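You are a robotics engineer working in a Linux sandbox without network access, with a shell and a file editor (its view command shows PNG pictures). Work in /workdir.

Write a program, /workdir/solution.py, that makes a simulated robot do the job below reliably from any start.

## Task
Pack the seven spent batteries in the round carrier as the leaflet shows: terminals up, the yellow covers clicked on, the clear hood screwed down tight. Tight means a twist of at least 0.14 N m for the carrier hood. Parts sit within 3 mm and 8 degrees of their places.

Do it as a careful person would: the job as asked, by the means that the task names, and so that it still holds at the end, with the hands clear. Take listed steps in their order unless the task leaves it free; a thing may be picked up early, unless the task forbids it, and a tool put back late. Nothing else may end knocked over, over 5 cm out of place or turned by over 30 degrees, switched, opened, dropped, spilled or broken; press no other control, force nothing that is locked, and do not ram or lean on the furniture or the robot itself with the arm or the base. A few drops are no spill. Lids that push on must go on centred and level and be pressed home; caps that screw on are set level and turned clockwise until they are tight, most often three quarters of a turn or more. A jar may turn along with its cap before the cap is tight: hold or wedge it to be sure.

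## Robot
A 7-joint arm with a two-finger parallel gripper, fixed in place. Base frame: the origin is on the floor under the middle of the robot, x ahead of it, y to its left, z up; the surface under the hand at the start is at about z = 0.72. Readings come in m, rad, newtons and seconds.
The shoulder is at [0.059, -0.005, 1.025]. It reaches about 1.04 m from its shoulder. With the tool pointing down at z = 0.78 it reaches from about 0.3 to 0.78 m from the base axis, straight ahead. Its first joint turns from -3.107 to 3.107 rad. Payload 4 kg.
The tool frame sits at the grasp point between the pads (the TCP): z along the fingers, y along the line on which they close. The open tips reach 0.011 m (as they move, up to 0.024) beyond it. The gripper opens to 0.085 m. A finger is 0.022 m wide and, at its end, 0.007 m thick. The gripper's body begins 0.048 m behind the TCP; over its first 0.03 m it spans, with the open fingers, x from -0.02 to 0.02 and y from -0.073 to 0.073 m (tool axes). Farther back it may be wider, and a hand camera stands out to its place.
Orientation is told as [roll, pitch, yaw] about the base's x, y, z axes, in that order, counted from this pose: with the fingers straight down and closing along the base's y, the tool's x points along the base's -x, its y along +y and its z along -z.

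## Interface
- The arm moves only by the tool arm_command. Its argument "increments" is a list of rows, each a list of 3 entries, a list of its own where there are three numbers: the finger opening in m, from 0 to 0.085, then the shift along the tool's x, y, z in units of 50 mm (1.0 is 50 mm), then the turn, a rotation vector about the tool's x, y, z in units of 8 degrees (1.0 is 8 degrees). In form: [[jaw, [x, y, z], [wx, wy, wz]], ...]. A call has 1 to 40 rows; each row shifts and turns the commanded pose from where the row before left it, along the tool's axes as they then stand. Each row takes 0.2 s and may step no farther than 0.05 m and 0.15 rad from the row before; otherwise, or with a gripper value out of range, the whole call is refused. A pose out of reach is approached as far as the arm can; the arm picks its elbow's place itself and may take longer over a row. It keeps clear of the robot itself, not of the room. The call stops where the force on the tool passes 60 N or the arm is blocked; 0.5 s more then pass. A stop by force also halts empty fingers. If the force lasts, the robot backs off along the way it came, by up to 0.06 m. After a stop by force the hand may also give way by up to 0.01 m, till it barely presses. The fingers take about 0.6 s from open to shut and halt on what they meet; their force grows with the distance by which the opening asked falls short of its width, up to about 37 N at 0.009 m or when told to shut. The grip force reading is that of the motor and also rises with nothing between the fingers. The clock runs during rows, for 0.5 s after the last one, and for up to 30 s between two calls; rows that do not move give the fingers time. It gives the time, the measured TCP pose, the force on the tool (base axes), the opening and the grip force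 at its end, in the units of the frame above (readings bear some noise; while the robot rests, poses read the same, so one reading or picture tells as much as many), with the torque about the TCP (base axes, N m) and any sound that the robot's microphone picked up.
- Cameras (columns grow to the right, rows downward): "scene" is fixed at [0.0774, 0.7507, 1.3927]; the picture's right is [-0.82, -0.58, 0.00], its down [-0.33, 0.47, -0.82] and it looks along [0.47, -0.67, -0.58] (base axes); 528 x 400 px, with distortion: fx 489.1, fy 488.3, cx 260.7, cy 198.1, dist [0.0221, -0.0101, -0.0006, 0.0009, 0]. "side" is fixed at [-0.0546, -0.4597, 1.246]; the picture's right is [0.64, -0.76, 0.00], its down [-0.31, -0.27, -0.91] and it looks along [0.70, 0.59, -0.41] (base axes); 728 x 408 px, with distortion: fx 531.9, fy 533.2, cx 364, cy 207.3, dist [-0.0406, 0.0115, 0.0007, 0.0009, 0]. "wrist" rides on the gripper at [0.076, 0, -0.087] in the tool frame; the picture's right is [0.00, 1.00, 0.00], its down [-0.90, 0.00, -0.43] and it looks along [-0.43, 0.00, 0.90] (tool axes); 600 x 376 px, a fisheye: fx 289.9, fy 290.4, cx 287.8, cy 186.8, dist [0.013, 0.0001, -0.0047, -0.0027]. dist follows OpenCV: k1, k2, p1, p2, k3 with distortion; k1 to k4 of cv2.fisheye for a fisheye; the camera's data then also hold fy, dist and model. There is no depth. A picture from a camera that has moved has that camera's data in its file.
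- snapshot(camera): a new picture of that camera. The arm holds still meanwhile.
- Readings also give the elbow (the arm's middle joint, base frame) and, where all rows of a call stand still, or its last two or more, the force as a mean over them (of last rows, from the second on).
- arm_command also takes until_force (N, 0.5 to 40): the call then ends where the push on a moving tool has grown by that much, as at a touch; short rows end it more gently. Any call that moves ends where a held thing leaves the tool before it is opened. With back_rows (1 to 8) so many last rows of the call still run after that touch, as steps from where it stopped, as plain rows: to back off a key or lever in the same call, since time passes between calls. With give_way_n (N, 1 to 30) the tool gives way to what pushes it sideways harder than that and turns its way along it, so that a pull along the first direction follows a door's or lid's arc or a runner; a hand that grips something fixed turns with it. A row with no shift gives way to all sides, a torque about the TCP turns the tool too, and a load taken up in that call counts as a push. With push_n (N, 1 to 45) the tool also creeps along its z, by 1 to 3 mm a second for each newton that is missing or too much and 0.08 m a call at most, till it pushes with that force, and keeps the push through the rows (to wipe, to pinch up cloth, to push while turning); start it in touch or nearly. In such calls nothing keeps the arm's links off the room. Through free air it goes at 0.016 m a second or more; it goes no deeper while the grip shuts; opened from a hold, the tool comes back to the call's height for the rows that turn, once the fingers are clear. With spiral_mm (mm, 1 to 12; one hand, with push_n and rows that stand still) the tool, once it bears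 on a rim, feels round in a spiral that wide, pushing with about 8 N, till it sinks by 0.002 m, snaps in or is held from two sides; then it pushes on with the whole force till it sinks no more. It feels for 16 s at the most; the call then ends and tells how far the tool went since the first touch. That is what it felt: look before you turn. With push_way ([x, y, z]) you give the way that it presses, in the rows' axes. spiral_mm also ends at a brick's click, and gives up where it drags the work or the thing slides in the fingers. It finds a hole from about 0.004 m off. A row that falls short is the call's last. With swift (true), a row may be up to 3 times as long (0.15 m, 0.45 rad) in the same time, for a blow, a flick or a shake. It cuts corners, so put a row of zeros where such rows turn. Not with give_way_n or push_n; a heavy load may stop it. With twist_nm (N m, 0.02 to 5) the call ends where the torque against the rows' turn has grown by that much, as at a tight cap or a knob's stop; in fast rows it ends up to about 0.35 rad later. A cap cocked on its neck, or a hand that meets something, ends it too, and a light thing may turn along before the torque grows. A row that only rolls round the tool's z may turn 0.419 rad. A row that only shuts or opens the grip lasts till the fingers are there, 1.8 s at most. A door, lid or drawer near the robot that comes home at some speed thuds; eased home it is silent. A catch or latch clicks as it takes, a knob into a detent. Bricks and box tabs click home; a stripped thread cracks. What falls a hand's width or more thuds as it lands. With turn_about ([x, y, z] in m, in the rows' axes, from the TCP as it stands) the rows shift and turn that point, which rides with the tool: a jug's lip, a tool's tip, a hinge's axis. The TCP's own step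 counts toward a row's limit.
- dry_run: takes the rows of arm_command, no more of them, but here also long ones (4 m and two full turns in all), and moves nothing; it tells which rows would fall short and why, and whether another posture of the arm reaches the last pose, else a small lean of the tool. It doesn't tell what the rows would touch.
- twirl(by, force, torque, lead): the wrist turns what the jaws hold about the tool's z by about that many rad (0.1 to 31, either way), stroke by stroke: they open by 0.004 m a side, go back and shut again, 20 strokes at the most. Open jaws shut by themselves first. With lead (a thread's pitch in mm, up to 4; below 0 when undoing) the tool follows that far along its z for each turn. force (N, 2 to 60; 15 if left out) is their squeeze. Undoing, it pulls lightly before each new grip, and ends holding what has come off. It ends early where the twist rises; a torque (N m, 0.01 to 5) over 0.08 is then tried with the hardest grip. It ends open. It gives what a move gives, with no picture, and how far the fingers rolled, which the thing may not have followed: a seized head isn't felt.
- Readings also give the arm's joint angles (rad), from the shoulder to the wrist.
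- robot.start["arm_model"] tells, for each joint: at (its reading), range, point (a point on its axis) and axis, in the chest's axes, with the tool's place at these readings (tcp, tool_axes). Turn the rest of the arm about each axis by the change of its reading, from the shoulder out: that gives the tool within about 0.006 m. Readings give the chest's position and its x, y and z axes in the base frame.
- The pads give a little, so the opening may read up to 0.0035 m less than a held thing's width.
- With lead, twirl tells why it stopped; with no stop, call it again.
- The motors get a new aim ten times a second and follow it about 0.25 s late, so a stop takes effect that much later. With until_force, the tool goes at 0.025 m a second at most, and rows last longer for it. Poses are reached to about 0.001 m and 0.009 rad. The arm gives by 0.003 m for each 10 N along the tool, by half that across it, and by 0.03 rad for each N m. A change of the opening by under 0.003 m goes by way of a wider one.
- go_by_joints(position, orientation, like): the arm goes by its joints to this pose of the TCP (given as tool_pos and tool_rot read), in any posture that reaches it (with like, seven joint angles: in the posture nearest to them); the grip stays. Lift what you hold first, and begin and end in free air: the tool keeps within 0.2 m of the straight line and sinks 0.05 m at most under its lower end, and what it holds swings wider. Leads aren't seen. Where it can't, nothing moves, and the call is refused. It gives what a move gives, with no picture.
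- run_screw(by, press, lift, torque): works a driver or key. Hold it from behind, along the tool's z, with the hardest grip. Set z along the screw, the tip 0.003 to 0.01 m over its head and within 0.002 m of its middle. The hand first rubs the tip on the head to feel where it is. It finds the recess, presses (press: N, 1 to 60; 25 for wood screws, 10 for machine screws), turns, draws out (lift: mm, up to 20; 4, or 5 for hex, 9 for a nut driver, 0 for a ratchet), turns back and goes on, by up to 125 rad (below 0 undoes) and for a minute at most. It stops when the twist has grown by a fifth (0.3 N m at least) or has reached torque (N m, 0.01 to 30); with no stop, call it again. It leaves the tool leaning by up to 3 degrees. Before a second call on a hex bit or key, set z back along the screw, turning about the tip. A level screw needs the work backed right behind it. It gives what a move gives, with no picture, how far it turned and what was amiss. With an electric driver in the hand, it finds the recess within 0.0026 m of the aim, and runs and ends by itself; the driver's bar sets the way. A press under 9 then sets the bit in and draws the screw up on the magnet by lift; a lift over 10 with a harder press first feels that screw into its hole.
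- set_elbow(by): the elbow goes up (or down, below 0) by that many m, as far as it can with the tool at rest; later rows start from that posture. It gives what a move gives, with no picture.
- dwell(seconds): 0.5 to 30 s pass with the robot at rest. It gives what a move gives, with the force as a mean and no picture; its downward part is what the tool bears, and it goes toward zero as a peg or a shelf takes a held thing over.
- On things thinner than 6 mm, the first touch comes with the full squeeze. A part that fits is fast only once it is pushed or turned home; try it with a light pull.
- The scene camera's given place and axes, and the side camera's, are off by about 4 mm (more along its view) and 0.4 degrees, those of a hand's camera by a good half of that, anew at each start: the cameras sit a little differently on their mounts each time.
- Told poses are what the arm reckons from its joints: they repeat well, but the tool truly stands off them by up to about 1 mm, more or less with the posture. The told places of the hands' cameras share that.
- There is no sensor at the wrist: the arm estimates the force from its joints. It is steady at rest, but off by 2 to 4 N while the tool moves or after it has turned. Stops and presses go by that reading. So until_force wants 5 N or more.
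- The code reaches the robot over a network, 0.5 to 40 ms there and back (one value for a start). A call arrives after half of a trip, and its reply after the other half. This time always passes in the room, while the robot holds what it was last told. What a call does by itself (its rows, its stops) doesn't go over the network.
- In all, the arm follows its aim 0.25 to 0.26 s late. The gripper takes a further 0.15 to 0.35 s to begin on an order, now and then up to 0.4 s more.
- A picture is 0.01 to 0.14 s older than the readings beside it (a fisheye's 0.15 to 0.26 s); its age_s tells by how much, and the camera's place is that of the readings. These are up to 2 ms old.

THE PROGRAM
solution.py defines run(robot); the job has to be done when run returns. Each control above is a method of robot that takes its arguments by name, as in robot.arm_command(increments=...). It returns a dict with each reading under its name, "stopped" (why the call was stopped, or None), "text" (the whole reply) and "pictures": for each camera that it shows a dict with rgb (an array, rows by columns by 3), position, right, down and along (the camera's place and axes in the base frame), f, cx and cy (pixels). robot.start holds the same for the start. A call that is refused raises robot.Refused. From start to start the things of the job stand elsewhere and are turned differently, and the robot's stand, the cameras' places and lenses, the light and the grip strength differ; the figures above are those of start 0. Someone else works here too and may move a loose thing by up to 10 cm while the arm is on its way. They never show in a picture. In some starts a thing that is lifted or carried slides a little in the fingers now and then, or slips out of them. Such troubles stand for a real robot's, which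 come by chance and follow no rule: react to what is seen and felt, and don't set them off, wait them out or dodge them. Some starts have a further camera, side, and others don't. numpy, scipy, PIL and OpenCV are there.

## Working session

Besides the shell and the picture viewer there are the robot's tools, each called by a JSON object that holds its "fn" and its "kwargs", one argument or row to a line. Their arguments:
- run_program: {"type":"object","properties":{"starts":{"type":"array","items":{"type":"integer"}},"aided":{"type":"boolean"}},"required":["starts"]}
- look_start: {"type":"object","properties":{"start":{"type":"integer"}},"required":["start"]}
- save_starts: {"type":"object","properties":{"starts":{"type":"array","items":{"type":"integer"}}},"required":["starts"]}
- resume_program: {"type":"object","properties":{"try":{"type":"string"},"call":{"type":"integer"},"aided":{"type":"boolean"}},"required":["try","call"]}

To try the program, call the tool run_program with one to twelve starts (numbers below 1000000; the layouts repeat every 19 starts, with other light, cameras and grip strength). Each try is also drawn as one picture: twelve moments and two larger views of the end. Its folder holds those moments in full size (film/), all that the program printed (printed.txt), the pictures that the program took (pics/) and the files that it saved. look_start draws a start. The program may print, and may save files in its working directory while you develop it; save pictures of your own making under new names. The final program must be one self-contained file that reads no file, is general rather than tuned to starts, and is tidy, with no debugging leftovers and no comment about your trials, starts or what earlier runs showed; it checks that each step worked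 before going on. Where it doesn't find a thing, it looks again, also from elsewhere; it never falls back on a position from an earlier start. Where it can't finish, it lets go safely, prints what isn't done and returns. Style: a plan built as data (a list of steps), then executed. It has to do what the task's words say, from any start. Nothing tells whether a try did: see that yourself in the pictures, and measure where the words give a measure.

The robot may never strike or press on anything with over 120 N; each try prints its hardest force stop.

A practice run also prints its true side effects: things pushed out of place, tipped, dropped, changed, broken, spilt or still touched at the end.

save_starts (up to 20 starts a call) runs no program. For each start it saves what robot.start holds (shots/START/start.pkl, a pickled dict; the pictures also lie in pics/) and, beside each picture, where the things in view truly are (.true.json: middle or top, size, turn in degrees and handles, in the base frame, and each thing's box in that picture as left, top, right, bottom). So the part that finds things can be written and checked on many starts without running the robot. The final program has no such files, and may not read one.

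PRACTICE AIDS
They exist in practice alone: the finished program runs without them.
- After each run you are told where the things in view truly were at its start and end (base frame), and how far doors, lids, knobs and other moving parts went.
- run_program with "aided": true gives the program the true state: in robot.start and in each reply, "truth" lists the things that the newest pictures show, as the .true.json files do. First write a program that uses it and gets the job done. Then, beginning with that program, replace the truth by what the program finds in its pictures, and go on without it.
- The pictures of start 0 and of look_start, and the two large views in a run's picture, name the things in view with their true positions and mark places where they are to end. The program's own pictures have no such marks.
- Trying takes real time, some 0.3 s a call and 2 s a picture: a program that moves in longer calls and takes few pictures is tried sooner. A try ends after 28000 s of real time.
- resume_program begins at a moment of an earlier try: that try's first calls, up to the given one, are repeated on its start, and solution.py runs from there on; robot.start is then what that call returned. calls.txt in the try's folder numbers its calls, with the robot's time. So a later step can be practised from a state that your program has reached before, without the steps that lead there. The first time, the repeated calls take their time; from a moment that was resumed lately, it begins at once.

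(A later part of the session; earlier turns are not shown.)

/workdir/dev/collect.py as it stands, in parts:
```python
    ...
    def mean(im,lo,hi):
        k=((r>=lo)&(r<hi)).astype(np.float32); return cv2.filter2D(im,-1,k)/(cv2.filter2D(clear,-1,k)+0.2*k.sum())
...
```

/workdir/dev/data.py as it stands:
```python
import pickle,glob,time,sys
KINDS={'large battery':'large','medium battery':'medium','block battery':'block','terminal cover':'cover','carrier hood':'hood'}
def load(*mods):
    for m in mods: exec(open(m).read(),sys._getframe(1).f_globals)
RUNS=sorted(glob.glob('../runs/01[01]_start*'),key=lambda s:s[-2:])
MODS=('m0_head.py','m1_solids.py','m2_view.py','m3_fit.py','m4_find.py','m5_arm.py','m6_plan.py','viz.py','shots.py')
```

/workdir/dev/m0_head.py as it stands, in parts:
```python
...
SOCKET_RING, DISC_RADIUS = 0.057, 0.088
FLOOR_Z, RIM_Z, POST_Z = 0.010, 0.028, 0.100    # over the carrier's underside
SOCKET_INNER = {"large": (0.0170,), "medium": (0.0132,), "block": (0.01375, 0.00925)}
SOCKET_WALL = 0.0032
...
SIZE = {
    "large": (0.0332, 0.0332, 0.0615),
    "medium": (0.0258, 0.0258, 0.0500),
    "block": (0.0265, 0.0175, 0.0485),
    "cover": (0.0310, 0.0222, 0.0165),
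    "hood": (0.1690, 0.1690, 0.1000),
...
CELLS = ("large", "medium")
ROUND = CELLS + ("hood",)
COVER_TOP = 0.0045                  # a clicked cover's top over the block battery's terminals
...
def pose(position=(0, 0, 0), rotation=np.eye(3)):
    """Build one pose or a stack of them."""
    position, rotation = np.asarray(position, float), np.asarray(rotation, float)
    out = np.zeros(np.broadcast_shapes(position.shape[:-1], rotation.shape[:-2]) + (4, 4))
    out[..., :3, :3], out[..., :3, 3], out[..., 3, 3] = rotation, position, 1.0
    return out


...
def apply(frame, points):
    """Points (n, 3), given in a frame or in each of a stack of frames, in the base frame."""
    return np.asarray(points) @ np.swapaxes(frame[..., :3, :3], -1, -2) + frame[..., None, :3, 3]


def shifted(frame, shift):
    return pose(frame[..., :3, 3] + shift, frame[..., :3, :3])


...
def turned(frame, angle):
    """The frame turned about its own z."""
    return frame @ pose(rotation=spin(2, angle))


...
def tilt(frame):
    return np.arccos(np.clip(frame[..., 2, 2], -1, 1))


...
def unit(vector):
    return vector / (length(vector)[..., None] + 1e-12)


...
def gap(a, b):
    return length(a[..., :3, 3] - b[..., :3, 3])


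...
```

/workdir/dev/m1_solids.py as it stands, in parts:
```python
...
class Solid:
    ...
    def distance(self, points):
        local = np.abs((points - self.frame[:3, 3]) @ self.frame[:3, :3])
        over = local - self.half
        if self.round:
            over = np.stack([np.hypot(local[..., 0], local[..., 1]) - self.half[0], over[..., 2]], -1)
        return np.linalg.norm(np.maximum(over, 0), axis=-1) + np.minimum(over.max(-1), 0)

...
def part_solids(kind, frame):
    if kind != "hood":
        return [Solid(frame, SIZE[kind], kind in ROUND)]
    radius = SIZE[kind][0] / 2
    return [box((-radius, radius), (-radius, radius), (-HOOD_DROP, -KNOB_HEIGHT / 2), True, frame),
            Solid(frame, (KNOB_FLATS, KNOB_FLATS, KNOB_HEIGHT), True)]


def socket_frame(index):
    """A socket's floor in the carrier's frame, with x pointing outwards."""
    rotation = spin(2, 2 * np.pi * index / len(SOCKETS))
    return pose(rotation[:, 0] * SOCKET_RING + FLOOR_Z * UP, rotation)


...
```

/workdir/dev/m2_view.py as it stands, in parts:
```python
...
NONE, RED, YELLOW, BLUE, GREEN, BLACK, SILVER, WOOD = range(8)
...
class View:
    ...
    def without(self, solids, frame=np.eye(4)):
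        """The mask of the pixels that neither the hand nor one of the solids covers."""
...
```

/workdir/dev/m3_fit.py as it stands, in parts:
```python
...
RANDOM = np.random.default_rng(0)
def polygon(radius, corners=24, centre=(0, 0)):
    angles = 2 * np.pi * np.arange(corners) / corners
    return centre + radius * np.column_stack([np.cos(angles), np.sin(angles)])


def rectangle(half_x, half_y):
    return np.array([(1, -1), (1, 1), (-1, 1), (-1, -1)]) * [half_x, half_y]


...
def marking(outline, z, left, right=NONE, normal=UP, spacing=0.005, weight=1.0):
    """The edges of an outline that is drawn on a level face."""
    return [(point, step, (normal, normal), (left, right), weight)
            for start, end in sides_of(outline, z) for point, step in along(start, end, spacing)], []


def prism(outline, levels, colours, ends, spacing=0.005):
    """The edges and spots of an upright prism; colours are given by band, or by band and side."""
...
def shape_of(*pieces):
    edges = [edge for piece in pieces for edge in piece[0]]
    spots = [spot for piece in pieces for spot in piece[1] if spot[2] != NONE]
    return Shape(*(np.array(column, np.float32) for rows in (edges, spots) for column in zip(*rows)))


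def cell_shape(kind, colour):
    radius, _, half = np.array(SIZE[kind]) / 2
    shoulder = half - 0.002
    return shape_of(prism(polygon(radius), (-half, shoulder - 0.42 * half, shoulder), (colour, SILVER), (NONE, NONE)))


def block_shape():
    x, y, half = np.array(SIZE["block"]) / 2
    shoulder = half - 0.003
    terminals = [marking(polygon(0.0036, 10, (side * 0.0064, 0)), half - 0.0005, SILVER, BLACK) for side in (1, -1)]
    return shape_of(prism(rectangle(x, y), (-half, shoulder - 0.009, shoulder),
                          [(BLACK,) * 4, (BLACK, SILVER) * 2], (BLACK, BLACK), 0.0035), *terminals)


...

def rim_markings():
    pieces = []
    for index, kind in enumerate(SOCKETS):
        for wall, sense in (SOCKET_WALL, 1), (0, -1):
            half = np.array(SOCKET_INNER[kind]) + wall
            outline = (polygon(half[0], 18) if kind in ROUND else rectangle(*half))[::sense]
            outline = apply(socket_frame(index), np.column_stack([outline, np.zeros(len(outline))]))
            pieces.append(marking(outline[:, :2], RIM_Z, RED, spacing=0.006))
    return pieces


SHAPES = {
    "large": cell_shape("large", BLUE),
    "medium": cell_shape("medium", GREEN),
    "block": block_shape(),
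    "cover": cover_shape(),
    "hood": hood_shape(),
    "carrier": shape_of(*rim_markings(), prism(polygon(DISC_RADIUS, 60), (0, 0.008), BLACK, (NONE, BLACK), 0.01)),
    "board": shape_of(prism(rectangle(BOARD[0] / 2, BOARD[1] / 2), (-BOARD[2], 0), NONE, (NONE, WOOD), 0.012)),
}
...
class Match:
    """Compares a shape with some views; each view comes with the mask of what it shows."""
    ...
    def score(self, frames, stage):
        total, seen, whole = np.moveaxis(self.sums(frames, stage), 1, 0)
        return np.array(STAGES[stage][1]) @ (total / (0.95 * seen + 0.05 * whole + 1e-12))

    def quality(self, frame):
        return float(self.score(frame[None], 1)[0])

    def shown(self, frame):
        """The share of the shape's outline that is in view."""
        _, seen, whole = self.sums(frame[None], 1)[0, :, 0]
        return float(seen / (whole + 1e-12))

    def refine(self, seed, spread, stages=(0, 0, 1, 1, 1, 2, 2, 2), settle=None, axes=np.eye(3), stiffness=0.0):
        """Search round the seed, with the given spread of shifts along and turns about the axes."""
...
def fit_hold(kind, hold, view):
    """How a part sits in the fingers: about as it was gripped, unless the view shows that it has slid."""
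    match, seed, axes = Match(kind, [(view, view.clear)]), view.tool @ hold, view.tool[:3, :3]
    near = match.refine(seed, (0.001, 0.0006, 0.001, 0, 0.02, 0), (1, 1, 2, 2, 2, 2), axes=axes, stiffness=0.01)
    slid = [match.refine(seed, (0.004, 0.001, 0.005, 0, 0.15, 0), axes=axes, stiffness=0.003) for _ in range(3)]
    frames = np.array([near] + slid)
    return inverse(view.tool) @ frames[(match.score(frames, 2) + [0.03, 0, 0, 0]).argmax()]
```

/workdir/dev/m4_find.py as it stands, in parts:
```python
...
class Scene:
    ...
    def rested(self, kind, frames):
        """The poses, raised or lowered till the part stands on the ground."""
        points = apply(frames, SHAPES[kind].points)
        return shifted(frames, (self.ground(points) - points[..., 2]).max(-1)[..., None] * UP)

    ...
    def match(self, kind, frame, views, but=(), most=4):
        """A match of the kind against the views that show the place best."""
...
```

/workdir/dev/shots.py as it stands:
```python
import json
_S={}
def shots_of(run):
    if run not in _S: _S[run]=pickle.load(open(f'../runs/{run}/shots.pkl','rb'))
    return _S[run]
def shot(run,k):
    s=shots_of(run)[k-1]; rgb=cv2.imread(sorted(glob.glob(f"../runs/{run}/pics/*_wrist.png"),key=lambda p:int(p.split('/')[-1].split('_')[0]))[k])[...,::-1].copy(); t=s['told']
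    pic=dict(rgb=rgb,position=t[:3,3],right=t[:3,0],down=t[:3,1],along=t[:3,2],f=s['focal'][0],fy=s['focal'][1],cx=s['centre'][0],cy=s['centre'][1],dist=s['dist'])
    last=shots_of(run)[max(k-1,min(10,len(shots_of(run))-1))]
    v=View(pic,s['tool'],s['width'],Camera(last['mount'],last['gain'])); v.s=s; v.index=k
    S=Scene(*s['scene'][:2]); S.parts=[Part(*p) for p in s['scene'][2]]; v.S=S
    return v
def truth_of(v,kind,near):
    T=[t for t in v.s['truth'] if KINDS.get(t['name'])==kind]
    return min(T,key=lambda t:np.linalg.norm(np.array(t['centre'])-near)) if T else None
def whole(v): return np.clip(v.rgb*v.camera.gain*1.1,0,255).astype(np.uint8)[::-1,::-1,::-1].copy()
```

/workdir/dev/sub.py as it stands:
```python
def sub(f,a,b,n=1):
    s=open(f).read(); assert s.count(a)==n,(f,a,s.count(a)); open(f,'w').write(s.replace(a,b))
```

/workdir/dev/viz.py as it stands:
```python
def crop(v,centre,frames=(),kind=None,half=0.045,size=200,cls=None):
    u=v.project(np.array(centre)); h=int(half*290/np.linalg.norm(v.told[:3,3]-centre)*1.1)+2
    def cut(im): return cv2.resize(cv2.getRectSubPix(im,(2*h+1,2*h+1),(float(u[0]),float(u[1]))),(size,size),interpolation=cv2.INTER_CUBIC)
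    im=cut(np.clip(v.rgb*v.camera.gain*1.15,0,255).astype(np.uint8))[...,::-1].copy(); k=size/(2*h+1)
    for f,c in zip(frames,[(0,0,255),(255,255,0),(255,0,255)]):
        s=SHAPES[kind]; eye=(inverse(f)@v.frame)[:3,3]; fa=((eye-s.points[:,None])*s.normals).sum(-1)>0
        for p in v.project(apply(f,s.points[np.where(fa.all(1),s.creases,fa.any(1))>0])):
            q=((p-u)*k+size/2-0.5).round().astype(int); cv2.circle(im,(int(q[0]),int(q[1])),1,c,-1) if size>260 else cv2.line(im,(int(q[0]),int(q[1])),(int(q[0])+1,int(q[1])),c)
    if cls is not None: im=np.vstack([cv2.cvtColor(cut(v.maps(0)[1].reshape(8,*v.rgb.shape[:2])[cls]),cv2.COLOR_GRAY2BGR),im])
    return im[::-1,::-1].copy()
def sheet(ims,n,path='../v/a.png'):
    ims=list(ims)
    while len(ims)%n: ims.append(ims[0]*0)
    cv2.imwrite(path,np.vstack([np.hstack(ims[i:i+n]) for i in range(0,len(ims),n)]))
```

View /workdir/v/a.png

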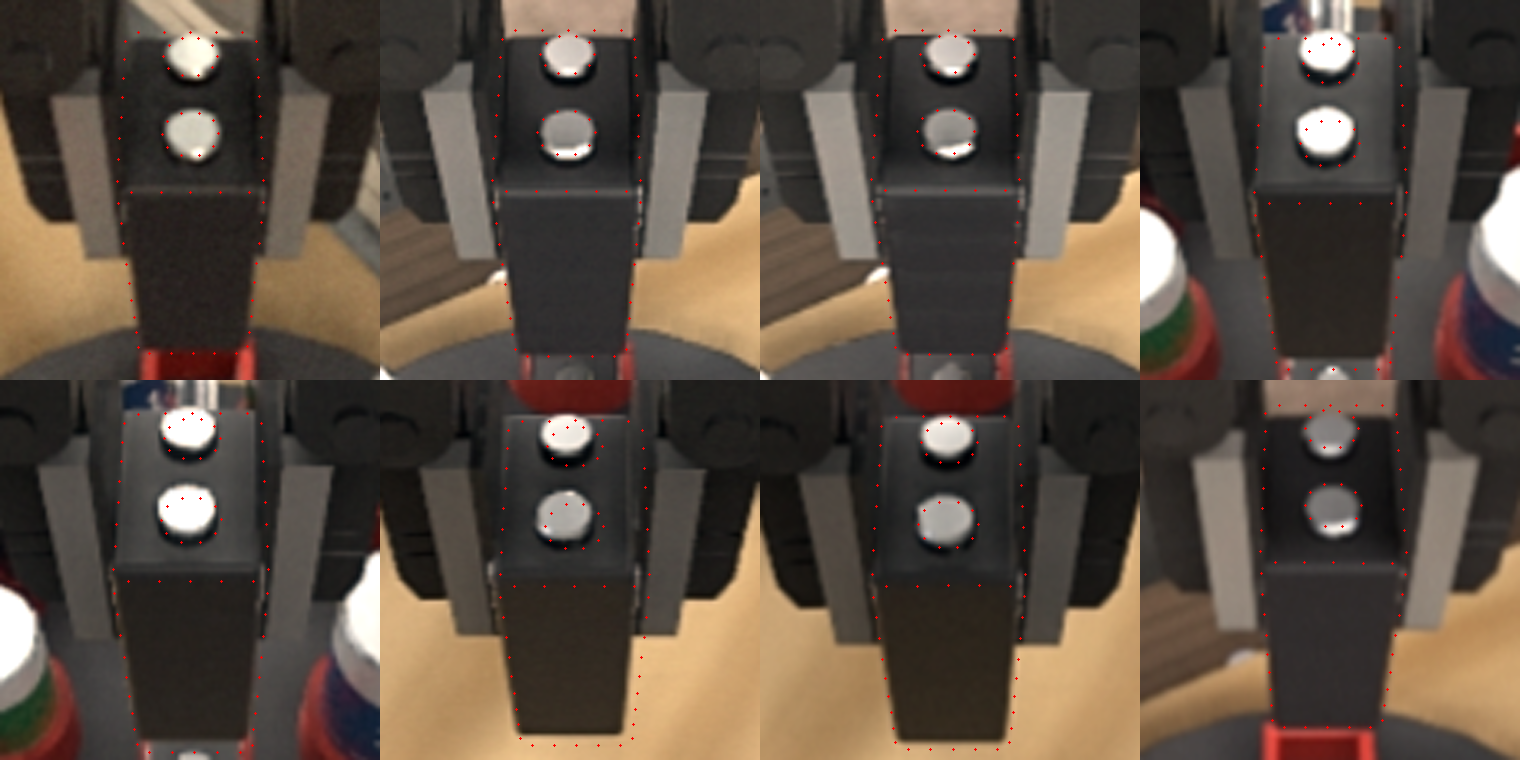

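```bash
cd /workdir/dev; export OMP_NUM_THREADS=1 OPENBLAS_NUM_THREADS=1
cat > t17.py <<'E'
from data import *
load(*MODS)
R=['012_start0','012_start1','012_start21','012_start34']
V=[]
for run in R:
    for k,s in enumerate(shots_of(run),1):
        if s['held'] and s['held'][0]=='block' and s['by']=='offer':
            v=shot(run,k); f=v.tool@s['held'][1]; t=truth_of(v,'block',f[:3,3])
            if t and t['tilt']<3 and tilt(f)<.05: V.append((run,k,v,f,t))
V=V[::2]
def bs(x,y,sh,r,tz,bot=0):
    half=SIZE['block'][2]/2; shoulder=half-sh
    terminals = [marking(polygon(r, 10, (side * 0.0064, 0)), half - tz, SILVER, BLACK) for side in (1, -1)]
    return shape_of(prism(rectangle(x/2, y/2), (-half+bot, shoulder - 0.009, shoulder),[(BLACK,) * 4, (BLACK, SILVER) * 2], (BLACK, BLACK), 0.0035), *terminals)
for p in [(.0265,.0175,.003,.0036,.0005),(.0261,.0169,.003,.0036,.0005),(.0261,.0169,.003,.0033,.0002),(.0261,.0169,.003,.0033,.0007),(.0261,.0165,.003,.0033,.0004),(.0258,.0166,.0032,.0033,.0004,.0002),(.0261,.0169,.003,.0030,.0004)]:
    SHAPES['block']=bs(*p); E=[];Q=[]
    for run,k,v,f,t in V:
        g=pose(np.array(t['centre'])+[0,-.0003,-.0007],f[:3,:3]); m=Match('block',[(v,v.clear)]); ax=v.tool[:3,:3]
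        r=m.refine(g,(0.002,0.0007,0.002,0,0.02,0),(1,1,1,2,2,2,2,2),axes=ax)
        E.append((r-g)[:3,3]@ax*1000); Q.append(m.score(r[None],2)[0])
    print(p,np.mean(E,0).round(2),np.std(E,0).round(2),np.mean(Q).round(3))
E
python3 t17.py
cat > t18.py <<'E'
from data import *
load(*MODS)
R=['012_start0','012_start1','012_start21','012_start34']
D=[];rng=np.random.default_rng(1)
for run in R:
    for k,s in enumerate(shots_of(run),1):
        if k<10 or s['held'] or not s['truth']: continue
        v=None
        for t in s['truth']:
            kind=KINDS.get(t['name'])
            if kind in CELLS and t['tilt']==0 and t['centre'][2]<.762 and np.linalg.norm(s['told'][:3,3]-t['centre'])<.36:
                key=(run,kind,tuple(s['told'][:3,3].round(2)))
                if key in [d[0] for d in D] or rng.random()>(1 if s['by']=='pick' else .3): continue
                v=v or shot(run,k); f=pose(np.array(t['centre'])+[0,-.0003,-.0006])
                S=v.S; S.parts=[p for p in S.parts if gap(p.frame,f)>.01]
                m=S.match(kind,f,[v])
                if m and m.shown(f)>.8:
                    for _ in range(20):
                        e=S.rested(kind,shifted(f,np.r_[rng.normal(size=2)*.05,0]))
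                        if min(np.linalg.norm((np.array(u['centre'])-e[:3,3])[:2])-max(u['size'][:2])/2 for u in s['truth'] if u['name'] in KINDS or u['name']=='battery carrier')>.03 and m.shown(e)>.8: break
                    else: e=None
                    D.append((key,kind,m,f,e,v.distance(f),np.degrees(np.arccos(unit((v.told-f)[:3,3])[2]))))
print(len(D))
def cs(kind,colour,top,nub):
    radius, _, half = np.array(SIZE[kind]) / 2
    shoulder = half - 0.002
    P=[prism(polygon(radius), (-half, shoulder - 0.42 * half, shoulder), (colour, SILVER), (NONE, top))]
    if nub: P.append(marking(polygon(.25*radius,10),half,NONE,NONE,weight=nub))
    return shape_of(*P)
for top,nub in (NONE,0),(SILVER,0),(SILVER,.5):
    SHAPES['large']=cs('large',BLUE,top,nub); SHAPES['medium']=cs('medium',GREEN,top,nub)
    for kind in CELLS:
        T=[];F=[]
        for key,kd,m,f,e,d,a in D:
            if kd!=kind: continue
            T.append((m.quality(m.refine(f,(.002,.002,0,0,0,0),(0,1,1))),d,a))
            if e is not None: F.append(m.quality(m.refine(e,(.002,.002,0,0,0,0),(0,1,1))))
        T.sort(); print(top,nub,kind,len(T),'true',np.percentile([t[0] for t in T],[0,10,50]).round(2),'false',np.percentile(F,[50,90,100]).round(2),np.round(T[:4],2).tolist())
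E
python3 t18.py
```

```text
(0.0265, 0.0175, 0.003, 0.0036, 0.0005) [-2.39  0.16  2.51] [0.85 0.72 0.82] 0.571
(0.0261, 0.0169, 0.003, 0.0036, 0.0005) [-1.92  0.27  1.93] [1.02 0.45 2.06] 0.584
(0.0261, 0.0169, 0.003, 0.0033, 0.0002) [-1.4   0.28  1.33] [0.93 0.46 1.62] 0.573
(0.0261, 0.0169, 0.003, 0.0033, 0.0007) [-1.31  0.2   1.18] [0.93 0.54 0.92] 0.556
(0.0261, 0.0165, 0.003, 0.0033, 0.0004) [-0.84  0.17  0.61] [0.88 0.51 0.8 ] 0.566
(0.0258, 0.0166, 0.0032, 0.0033, 0.0004, 0.0002) [-0.64  0.23  0.27] [0.88 0.45 1.54] 0.578
(0.0261, 0.0169, 0.003, 0.003, 0.0004) [-1.24  0.15  1.17] [1.04 0.61 0.88] 0.536
60
0 0 large 27 true [0.27 0.34 0.42] false [0.07 0.14 0.18] [[0.27, 0.2, 22.02], [0.27, 0.26, 15.49], [0.33, 0.26, 15.42], [0.35, 0.2, 22.02]]
0 0 medium 33 true [0.2  0.39 0.59] false [0.07 0.16 0.24] [[0.2, 0.25, 14.78], [0.26, 0.3, 11.29], [0.28, 0.2, 17.6], [0.38, 0.25, 27.02]]
6 0 large 27 true [0.42 0.49 0.6 ] false [0.08 0.16 0.2 ] [[0.42, 0.26, 15.49], [0.47, 0.2, 22.02], [0.48, 0.26, 15.42], [0.5, 0.2, 8.19]]
6 0 medium 33 true [0.43 0.51 0.68] false [0.08 0.21 0.26] [[0.43, 0.25, 14.78], [0.45, 0.3, 11.29], [0.5, 0.25, 27.02], [0.5, 0.2, 17.6]]
6 0.5 large 27 true [0.4  0.48 0.58] false [0.08 0.19 0.21] [[0.4, 0.26, 15.49], [0.45, 0.2, 22.02], [0.47, 0.26, 15.42], [0.48, 0.2, 8.19]]
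6 0.5 medium 33 true [0.42 0.49 0.66] false [0.08 0.2  0.24] [[0.42, 0.25, 14.78], [0.44, 0.3, 11.29], [0.48, 0.25, 27.02], [0.48, 0.2, 17.6]]
```

```bash
cd /workdir; grep -n -B7 -A6 "slipped" runs/012_start34/log.txt | grep -v "carrier pic" | cut -c1-175 | head -50; echo ======; grep -n -B4 "slipped" runs/012_start1/log.txt | grep -v "carrier pic" | cut -c1-175 | head -40; echo =====; grep -h "TROUBLE" runs/012_start*/log.txt | cut -d' ' -f3- | sort | uniq -c
```

```text
83-[254#138]  sharpen pic30 block True [ 0.866 -0.218  0.744] moved (-0.6 0.6 0.0) q=0.72 tilt 0 err(-0.1 0.4 0.1) tilt 0/0 dyaw -1
84-[262#142]  picked d1 cost 12.2 w=0.0312 tooltilt 45
85-[262#142]  put_down
86-[264#144]   hold pic31 (0.4 -1.5 0.2) pitch 0.5 q=0.29 err(-1.2 1.3 -0.5) tilt 0/0 dyaw -46
87-[270#148]      arm_  z=0.7718 F=[0.5, 0.1, 0.9] Tz=0.13 w=0.0312 ff=32.0 stopped in row 6: the force on the tool changed 
88-[270#148]   lowered short=-0.8 lateral (-0.2 -0.6)
89-[275#152]  sharpen pic32 block True [ 0.646 -0.193  0.753] moved (0.7 -2.0 -0.1) q=0.67 tilt 0 err(-0.3 -0.6 0.1) tilt 0/0 dyaw -1
90:[282#156] TROUBLE the block slipped out of the fingers
91-[285#157] PACK block 5
92-[285#157] SEARCH {'block': 1} [[0.646, -0.193, 0.783]]
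93-[301#165] find 3 views; missing {}
94-[301#165]     block [ 0.645 -0.186  0.753] q=0.69 tilt 0
95-[309#167]  sharpen pic36 block True [ 0.644 -0.186  0.753] moved (-0.3 0.3 0.0) q=0.81 tilt 0 err(0.3 0.4 0.1) tilt 0/0 dyaw -0
96:[316#171] TROUBLE the block slipped out of the fingers
97-[319#172] PACK block 5
98-[319#172] SEARCH {'block': 1} [[0.644, -0.186, 0.783]]
99-[337#180] find 3 views; missing {}
100-[337#180]     block [ 0.643 -0.174  0.753] q=0.66 tilt 0
101-[343#182]  sharpen pic40 block True [ 0.643 -0.174  0.753] moved (0.4 0.0 0.0) q=0.84 tilt 0 err(0.4 -0.3 0.1) tilt 0/0 dyaw 0
102-[350#186]  picked d0 cost 0.0 w=0.0177 tooltilt 0
======
31-[215#72]  picked d1 cost 3.6 w=0.0332 tooltilt 15
32-[215#72]  put_down
33-[216#73]      arm_  z=0.8792 F=[-0.6, -0.5, -1.0] Tz=-0.2 w=0.0304 ff=2.5 heard: thud 
34-[218#74]      go_b  z=0.8789 F=[-1.3, 0.2, -0.4] Tz=0.0 w=0.0 ff=24.5 the held thing left the tool; the commanded pose
35:[218#74] TROUBLE the large slipped out of the fingers
=====
      5 no loose block is to be seen
      1 no loose large is to be seen
     15 the arm refused a move: it found no way there; nothing moved
      3 the block does not go into its seat
      3 the block does not sit in its place
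      2 the block slipped out of the fingers
      7 the carrier is not to be seen
      4 the hand did not get to its goal (out of reach)
      1 the hood slipped out of the fingers
      5 the large is no longer where it was seen
      1 the large slipped out of the fingers
```

```bash
cd /workdir; grep -h "hold pic" runs/012_start*/log.txt | awk '{print}' | grep -v "(-\?[0-3]\.[0-9] -\?[01]\.[0-9] -\?[0-4]\.[0-9]) pitch -\?[0-2]\." | cut -c1-150; echo; grep -h "sharpen" runs/012_start*/log.txt | grep -v "True.*moved (-\?[0-2]\.[0-9] -\?[0-2]\.[0-9] " | cut -c1-150; cat dev/t11.py
```

```text
[815#352]   hold pic104 (0.1 -0.5 -0.2) pitch 4.7 q=0.78 err(0.2 0.5 -0.5) tilt 5/4 dyaw 0
[334#136]   hold pic43 (2.2 0.4 5.1) pitch 13.8 q=0.71 err(-3.5 -1.5 -3.7) tilt 14/17
[426#189]   hold pic52 (-2.5 -0.1 21.9) pitch 12.9 q=0.72 err(2.0 2.6 -2.9) tilt 13/13 dyaw -1

[64#22]  sharpen pic10 large False [0.62  0.034 0.759] moved (0.0 0.0 0.0) q=0.29 tilt 0 err(-0.0 -1.1 -0.7) tilt 0/0
[305#119]  sharpen pic39 large False [0.676 0.02  0.759] moved (0.0 0.0 0.0) q=0.28 tilt 0 err(1.6 -0.2 -0.6) tilt 0/0
[466#177]  sharpen pic63 large False [0.674 0.019 0.759] moved (0.0 0.0 0.0) q=0.25 tilt 0 err(-0.2 -0.9 -0.7) tilt 0/0
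[62#22]  sharpen pic10 large False [ 0.535 -0.1    0.76 ] moved (0.0 0.0 0.0) q=0.32 tilt 0 err(0.5 -0.2 -0.5) tilt 0/0
[273#103]  sharpen pic36 large False [ 0.78  -0.199  0.751] moved (0.0 0.0 0.0) q=0.33 tilt 0 err(1.2 0.5 -0.5) tilt 0/0
[323#130]  sharpen pic42 large True [ 0.525 -0.058  0.763] moved (-1.2 3.1 3.4) q=0.58 tilt 18 err(-0.6 4.4 3.0) tilt 18/0
from data import *
load('m0_head.py','m1_solids.py','m2_view.py','m3_fit.py','m4_find.py','m5_arm.py','m6_plan.py')
from multiprocessing import Pool
cv2.setNumThreads(1)
cal=pickle.load(open('cal.pkl','rb'))
def one(r):
    D=pickle.load(open(r+'/shots.pkl','rb')); cam=Camera(); V=[View(s['pic'],s['tool'],s['width'],cam) for s in D['shots']]
    cam.mount,cam.gain,car,bo=cal[r]
    S=Scene(car); S.board=bo; S.find_parts(V[1:10])
    print(r[-2:],S.missing(),[round(min(np.linalg.norm(p.frame[:3,3]-.041*(p.kind=='hood')*p.frame[:3,2]-t['centre']) for p in S.parts if p.kind==KINDS[t['name']])*1000) for t in D['things']],[p.kind for p in S.parts if tilt(p.frame)>2])
    return r,(car,bo,[(p.kind,p.frame,p.quality) for p in S.parts])
if __name__=='__main__':
    pickle.dump(dict(Pool(2).map(one,RUNS)),open('found.pkl','wb'))
```

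```bash
cd /workdir; grep -A9 "PACK cover" runs/012_start0/log.txt | grep -v "carrier pic" | cut -c1-175 | head -30; grep -h -A9 "PACK block" runs/012_start21/log.txt | grep -v "carrier pic\|sharpen" | cut -c1-175 | head -12; grep -n -B6 -A8 "hood slipped" runs/012_start*/log.txt | cut -c1-190 | cut -d/ -f2-
```

```text
[766#322] PACK cover 1
[773#326]  sharpen pic100 cover True [ 0.758 -0.179  0.728] moved (0.3 -0.0 0.0) q=0.90 tilt 0 err(0.7 -0.7 -0.2) tilt 0/0 dyaw 0
[780#330]  picked d0 cost 0.2 w=0.0224 tooltilt 0
[787#334]   hold pic101 (-0.0 -0.1 -0.9) pitch -0.3 q=0.87 err(-0.5 0.0 -0.3) tilt 0/1 dyaw -0
[792#338]      arm_  z=0.8013 F=[0.0, 0.4, 0.6] Tz=0.1 w=0.0224 ff=36.5 heard: snap stopped in row 9: the force on the tool changed 
[792#338]   lowered short=-0.5 lateral (-0.4 0.3)
[794#339]      arm_ {'push_n': 15} z=0.8012 F=[-3.5, -1.2, 15.1] Tz=0.14 w=0.0224 ff=36.7 
[797#342]   seated pic102 True q=0.87 err(-0.2 -1.1 -0.7) tilt 0/0 dyaw 0
[797#342] PACK cover 3
[801#344]  sharpen pic103 cover True [ 0.527 -0.137  0.732] moved (-0.1 0.2 -0.0) q=0.89 tilt 22 err(-0.4 -0.4 -0.3) tilt 22/25 dyaw 1
[808#348]  picked d0 cost 1.1 w=0.0227 tooltilt 22
[815#352]   hold pic104 (0.1 -0.5 -0.2) pitch 4.7 q=0.78 err(0.2 0.5 -0.5) tilt 5/4 dyaw 0
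[820#356]      arm_  z=0.8083 F=[0.0, 0.5, 2.9] Tz=0.18 w=0.0227 ff=36.6 heard: snap stopped in row 8: the force on the tool changed 
[820#356]   lowered short=0.3 lateral (0.3 -1.1)
[822#357]      arm_ {'push_n': 15} z=0.8079 F=[-1.9, -0.4, 15.5] Tz=0.13 w=0.0224 ff=36.6 
[825#360]   seated pic105 True q=0.91 err(-0.1 -0.1 -1.3) tilt 0/0 dyaw -0
[825#360] PACK cover 5
[828#362]  sharpen pic106 cover True [ 0.525 -0.078  0.735] moved (-0.2 0.5 -0.1) q=0.86 tilt 23 err(0.8 0.1 -0.5) tilt 23/25 dyaw -1
[834#366]  picked d0 cost 1.1 w=0.0224 tooltilt 23
[837#368]   hold pic107 (-1.1 0.2 -0.1) pitch 0.4 q=0.70 err(0.2 -1.3 -1.8) tilt 0/1 dyaw 0
[843#372]      arm_  z=0.8041 F=[1.3, -0.7, 1.0] Tz=0.17 w=0.0224 ff=36.9 heard: snap stopped in row 9: the force on the tool changed 
[843#372]   lowered short=-1.0 lateral (0.1 -0.3)
[844#373]      arm_ {'push_n': 15} z=0.8041 F=[-3.1, -2.0, 14.8] Tz=0.05 w=0.0224 ff=36.7 
[848#376]   seated pic108 True q=0.86 err(-0.3 -0.9 -0.8) tilt 0/0 dyaw 0
[185#102] PACK block 1
[195#108]  picked d0 cost 0.1 w=0.0176 tooltilt 0
[201#112]   hold pic25 (2.1 1.1 2.2) pitch -1.3 q=0.66 err(1.4 -1.2 0.1) tilt 1/0 dyaw 0
[209#116]      arm_  z=0.7904 F=[0.9, -2.0, 1.0] Tz=-0.13 w=0.0176 ff=37.9 stopped in row 11: the force on the tool changed
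[209#116]   lowered short=1.3 lateral (0.1 0.1)
[210#117]      arm_ {'push_n': 15} z=0.7898 F=[-3.0, -1.2, 15.1] Tz=-0.23 w=0.0176 ff=37.8 
[214#120]   seated pic26 True q=0.56 err(1.6 -1.2 -0.2) tilt 0/0 dyaw 0
[214#120] PACK block 3
[228#128]  picked d0 cost 0.3 w=0.0176 tooltilt 0
[230#130]   hold pic28 (-1.8 0.1 1.5) pitch -0.9 q=0.81 err(-0.3 -0.3 -2.2) tilt 1/0 dyaw 0
[236#134]      arm_  z=0.808 F=[1.3, -0.7, -0.9] Tz=0.0 w=0.0176 ff=38.1 stopped in row 6: the force on the tool changed 
[236#134]   lowered short=16.4 lateral (0.1 0.3)
012_start0/log.txt-183-[850#378]  sharpen pic109 hood True [0.595 0.42  0.82 ] moved (-1.0 0.4 0.0) q=0.89 tilt 0 err(0.0 -0.6 -0.5) tilt 0/0 dyaw -0
012_start0/log.txt-184-[858#382]  picked d0 cost 0.1 w=0.0333 tooltilt 0
012_start0/log.txt-185-[861#384]   hold pic110 (0.0 0.4 0.1) pitch 0.9 q=0.80 err(-0.1 -0.7 -1.2) tilt 1/1 dyaw -0
012_start0/log.txt-186-[861#384]   carrier pic110 False moved (0.0 0.0 0.0) q=0.13 shown=0.27 err(-0.6 -0.4 -0.6) tilt 0/0 dyaw 0
012_start0/log.txt-187-[884#394] find_carrier False [0.635 0.18  0.728] 0 0.1
012_start0/log.txt-188-[894#397]      arm_  z=0.9761 F=[0.9, 0.7, -1.3] Tz=0.05 w=0.0 ff=30.0 stopped in row 9: the held thing left the tool; 
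012_start0/log.txt:189:[894#397] TROUBLE the hood slipped out of the fingers
012_start0/log.txt-190-[897#398] PACK hood None
012_start0/log.txt-191-[897#398] SEARCH {'hood': 1} [[0.605, 0.08, 0.958]]
012_start0/log.txt-192-[912#406] find 3 views; missing {}
012_start0/log.txt-193-[912#406]     hood [0.581 0.083 0.843] q=0.50 tilt 20
012_start0/log.txt-194-[916#408]  sharpen pic118 hood True [0.581 0.082 0.843] moved (0.2 -0.7 0.2) q=0.84 tilt 21 err(0.5 -0.1 0.1) tilt 21/21 dyaw -3
012_start0/log.txt-195-[924#412]  picked d0 cost 0.3 w=0.0333 tooltilt 21
012_start0/log.txt-196-[931#416]   hold pic119 (1.6 0.2 3.6) pitch 1.1 q=0.78 err(-0.6 -0.8 -0.5) tilt 1/2 dyaw 0
012_start0/log.txt-197-[931#416]   carrier pic119 False moved (0.0 0.0 0.0) q=0.10 shown=0.25 err(-0.6 -0.4 -0.6) tilt 0/0 dyaw 0
```

```bash
cd /workdir/dev; export OMP_NUM_THREADS=1 OPENBLAS_NUM_THREADS=1
cat > e1.py <<'E'
from sub import sub
f='m3_fit.py'
sub(f,'''    return shape_of(prism(polygon(radius), (-half, shoulder - 0.42 * half, shoulder), (colour, SILVER), (NONE, NONE)))''',
'''    levels = -half, shoulder - 0.42 * half, shoulder
    return shape_of(prism(polygon(radius), levels, (colour, SILVER), (SILVER, SILVER)))''')
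sub(f,'''    x, y, half = np.array(SIZE["block"]) / 2
    shoulder = half - 0.003
    terminals = [marking(polygon(0.0036, 10, (side * 0.0064, 0)), half - 0.0005, SILVER, BLACK) for side in (1, -1)]''',
'''    x, y, half = np.array(SIZE["block"]) / 2 - (0.0004, 0.0005, 0.0002)     # less its rounded edges
    shoulder = half - 0.003
    terminals = [marking(polygon(0.0033, 10, (side * 0.0064, 0)), half - 0.0002, SILVER, BLACK) for side in (1, -1)]''')
sub(f,'''def rim_markings():
    pieces = []
    for index, kind in enumerate(SOCKETS):
        for wall, sense in (SOCKET_WALL, 1), (0, -1):
            half = np.array(SOCKET_INNER[kind]) + wall
            outline = (polygon(half[0], 18) if kind in ROUND else rectangle(*half))[::sense]
            outline = apply(socket_frame(index), np.column_stack([outline, np.zeros(len(outline))]))
            pieces.append(marking(outline[:, :2], RIM_Z, RED, spacing=0.006))
    return pieces
''','''def socket_outline(index, half):
    outline = polygon(half[0], 18) if SOCKETS[index] in ROUND else rectangle(*half[:2])
    return apply(socket_frame(index), np.column_stack([outline, np.zeros(len(outline))]))[:, :2]


def carrier_shape():
    rims = [marking(socket_outline(index, np.add(SOCKET_INNER[kind], wall))[::sense], RIM_Z, RED, spacing=0.006)
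            for index, kind in enumerate(SOCKETS) for wall, sense in ((SOCKET_WALL, 1), (0, -1))]
    return shape_of(*rims, prism(polygon(DISC_RADIUS, 60), (0, 0.008), BLACK, (NONE, BLACK), 0.01))


def packed_shape():
    """What shows of the packed carrier through the hood: the covers and the tops of the cells."""
    pieces = []
    for index, kind in enumerate(SOCKETS):
        top = FLOOR_Z + SIZE[kind][2]
        if kind in CELLS:
            pieces.append(marking(socket_outline(index, np.array(SIZE[kind]) / 2), top - 0.002, NONE))
        else:
            levels = top + COVER_TOP - np.array([SIZE["cover"][2], 0])
            pieces.append(prism(socket_outline(index, np.array(SIZE["cover"]) / 2), levels, YELLOW, (YELLOW, YELLOW)))
    return shape_of(*pieces)
''')
sub(f,'''    "carrier": shape_of(*rim_markings(), prism(polygon(DISC_RADIUS, 60), (0, 0.008), BLACK, (NONE, BLACK), 0.01)),
''','''    "carrier": carrier_shape(),
    "packed": packed_shape(),
''')
sub(f,"(0.001, 0.0006, 0.001, 0, 0.02, 0)","(0.001, 0.0006, 0.0004, 0, 0.02, 0)")
E
python3 e1.py
cat > t19.py <<'E'
from data import *
load(*MODS)
R=['012_start0','012_start1','012_start21','012_start34']
for run in R:
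    for k,s in enumerate(shots_of(run),1):
        if s['held'] and s['held'][0]=='hood' and s['by']=='offer':
            v=shot(run,k); hf=v.tool@s['held'][1]; m=Match('packed',[(v,v.without(part_solids('hood',hf)[-1:]))]); c=v.S.carrier
            r=m.refine(c,(0.002,0.002,0.0007,0,0,0.02),stiffness=0.002)
            F=[m.quality(m.refine(turned(shifted(c,[a,b,0]),t),(0.002,0.002,0.0007,0,0,0.02),stiffness=0.002)) for a,b,t in RANDOM.normal(size=(8,3))*[.02,.02,.2]]
            print(run,k,((r-c)[:3,3]*1000).round(1),round(m.quality(r),2),np.round(F,2))
B={}
for run in R:
    for k,s in enumerate(shots_of(run),1):
        if s['held'] and s['by']=='offer':
            kind=s['held'][0]; v=shot(run,k); f=v.tool@s['held'][1]; t=truth_of(v,kind,f[:3,3])
            if t and t['tilt']<3 and tilt(f)<.05 and len(B.get(kind,[]))<14:
                g=pose(np.array(t['centre'])+[0,-.0003,-.0007+.041*(kind=='hood')],f[:3,:3]); m=Match(kind,[(v,v.clear)]); ax=v.tool[:3,:3]
                r=m.refine(g,(0.002,0.0007,0.002,0,0.02,0),(1,1,1,2,2,2,2,2),axes=ax)
                B.setdefault(kind,[]).append((r-g)[:3,3]@ax*1000)
for k,E in B.items(): print(k,len(E),np.mean(E,0).round(2),np.std(E,0).round(2))
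E
python3 t19.py
sed -i 's/S=Scene(car); S.board=bo;/S=Scene(car,bo);/' t11.py; time python3 t11.py
```

```text
012_start0 110 [ 0.4  0.2 -0.3] 0.24 [0.06 0.03 0.04 0.04 0.02 0.03 0.02 0.01]
012_start0 119 [ 0.6 -0.  -0. ] 0.24 [0.03 0.05 0.04 0.03 0.05 0.04 0.06 0.23]
012_start0 126 [-1.7 -5.9  0. ] 0.13 [0.   0.09 0.11 0.   0.   0.09 0.   0.17]
012_start0 128 [ 0.4 -0.4  0.1] 0.24 [0.04 0.1  0.04 0.04 0.03 0.03 0.04 0.04]
012_start0 135 [0.1 0.4 0.2] 0.65 [0.27 0.34 0.57 0.15 0.37 0.35 0.26 0.64]
012_start0 137 [ 0.4  0.1 -0.1] 0.25 [0.23 0.04 0.25 0.04 0.05 0.09 0.03 0.02]
012_start0 144 [-0.5 -5.2 -0. ] 0.18 [0.   0.   0.   0.   0.17 0.   0.08 0.15]
012_start0 146 [ 0.4 -0.4  0. ] 0.24 [0.24 0.03 0.05 0.19 0.24 0.02 0.03 0.03]
012_start0 153 [-0. -0.  0.] 0.0 [0.   0.   0.   0.   0.18 0.   0.2  0.  ]
012_start0 155 [ 0.6  0.2 -0. ] 0.25 [0.05 0.06 0.03 0.05 0.09 0.04 0.12 0.03]
012_start0 162 [-2.8 -6.2 -0.8] 0.17 [0.16 0.13 0.   0.11 0.   0.   0.   0.  ]
012_start0 164 [ 0.3 -0.2  0. ] 0.24 [0.04 0.04 0.02 0.04 0.24 0.04 0.24 0.04]
012_start0 171 [-0.  0. -0.] 0.0 [0. 0. 0. 0. 0. 0. 0. 0.]
012_start0 173 [ 0.5 -0.1 -0.2] 0.26 [0.04 0.03 0.05 0.02 0.03 0.04 0.03 0.04]
012_start0 180 [ 1.6 -0.4  0. ] 0.18 [0.16 0.16 0.   0.11 0.15 0.   0.16 0.  ]
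large 9 [-0.19  0.29  0.88] [0.87 0.36 0.72]
medium 9 [-1.53  0.4   1.6 ] [0.58 0.83 0.41]
block 14 [-0.14  0.21 -0.44] [0.75 0.47 0.58]
cover 2 [-0.67 -0.03  0.74] [0.63 0.64 1.09]
hood 14 [-0.55 -0.02  0.46] [0.69 0.47 0.38]
19 {} [1, 1, 1, 1, 1, 1, 1, 1, 1, 1, 1] []
20 {} [1, 1, 1, 1, 1, 1, 1, 2, 1, 2, 0] []
27 {} [1, 1, 0, 1, 1, 1, 0, 1, 1, 1, 1] []
28 {} [1, 1, 2, 1, 1, 0, 1, 0, 1, 1, 2] []
34 {} [1, 0, 1, 1, 1, 1, 1, 1, 1, 1, 2] []
35 {} [2, 4, 2, 2, 1, 1, 1, 1, 1, 2, 2] []
21 {} [2, 3, 3, 3, 3, 4, 3, 4, 4, 3, 2] []
25 {} [3, 2, 2, 2, 1, 1, 2, 2, 1, 1, 1] []
29 {} [1, 2, 1, 2, 1, 1, 2, 2, 2, 1, 1] []
30 {} [1, 1, 1, 0, 3, 1, 1, 1, 2, 1, 2] []
31 {} [2, 0, 1, 1, 2, 1, 1, 1, 1, 1, 1] []
33 {} [1, 1, 1, 1, 1, 1, 0, 1, 0, 1, 1] []
36 {} [1, 1, 1, 1, 1, 2, 1, 1, 2, 1, 1] []
37 {} [1, 1, 1, 1, 0, 0, 0, 1, 1, 1, 2] []
real	3m6.373s
user	5m24.531s
sys	0m1.130s
```

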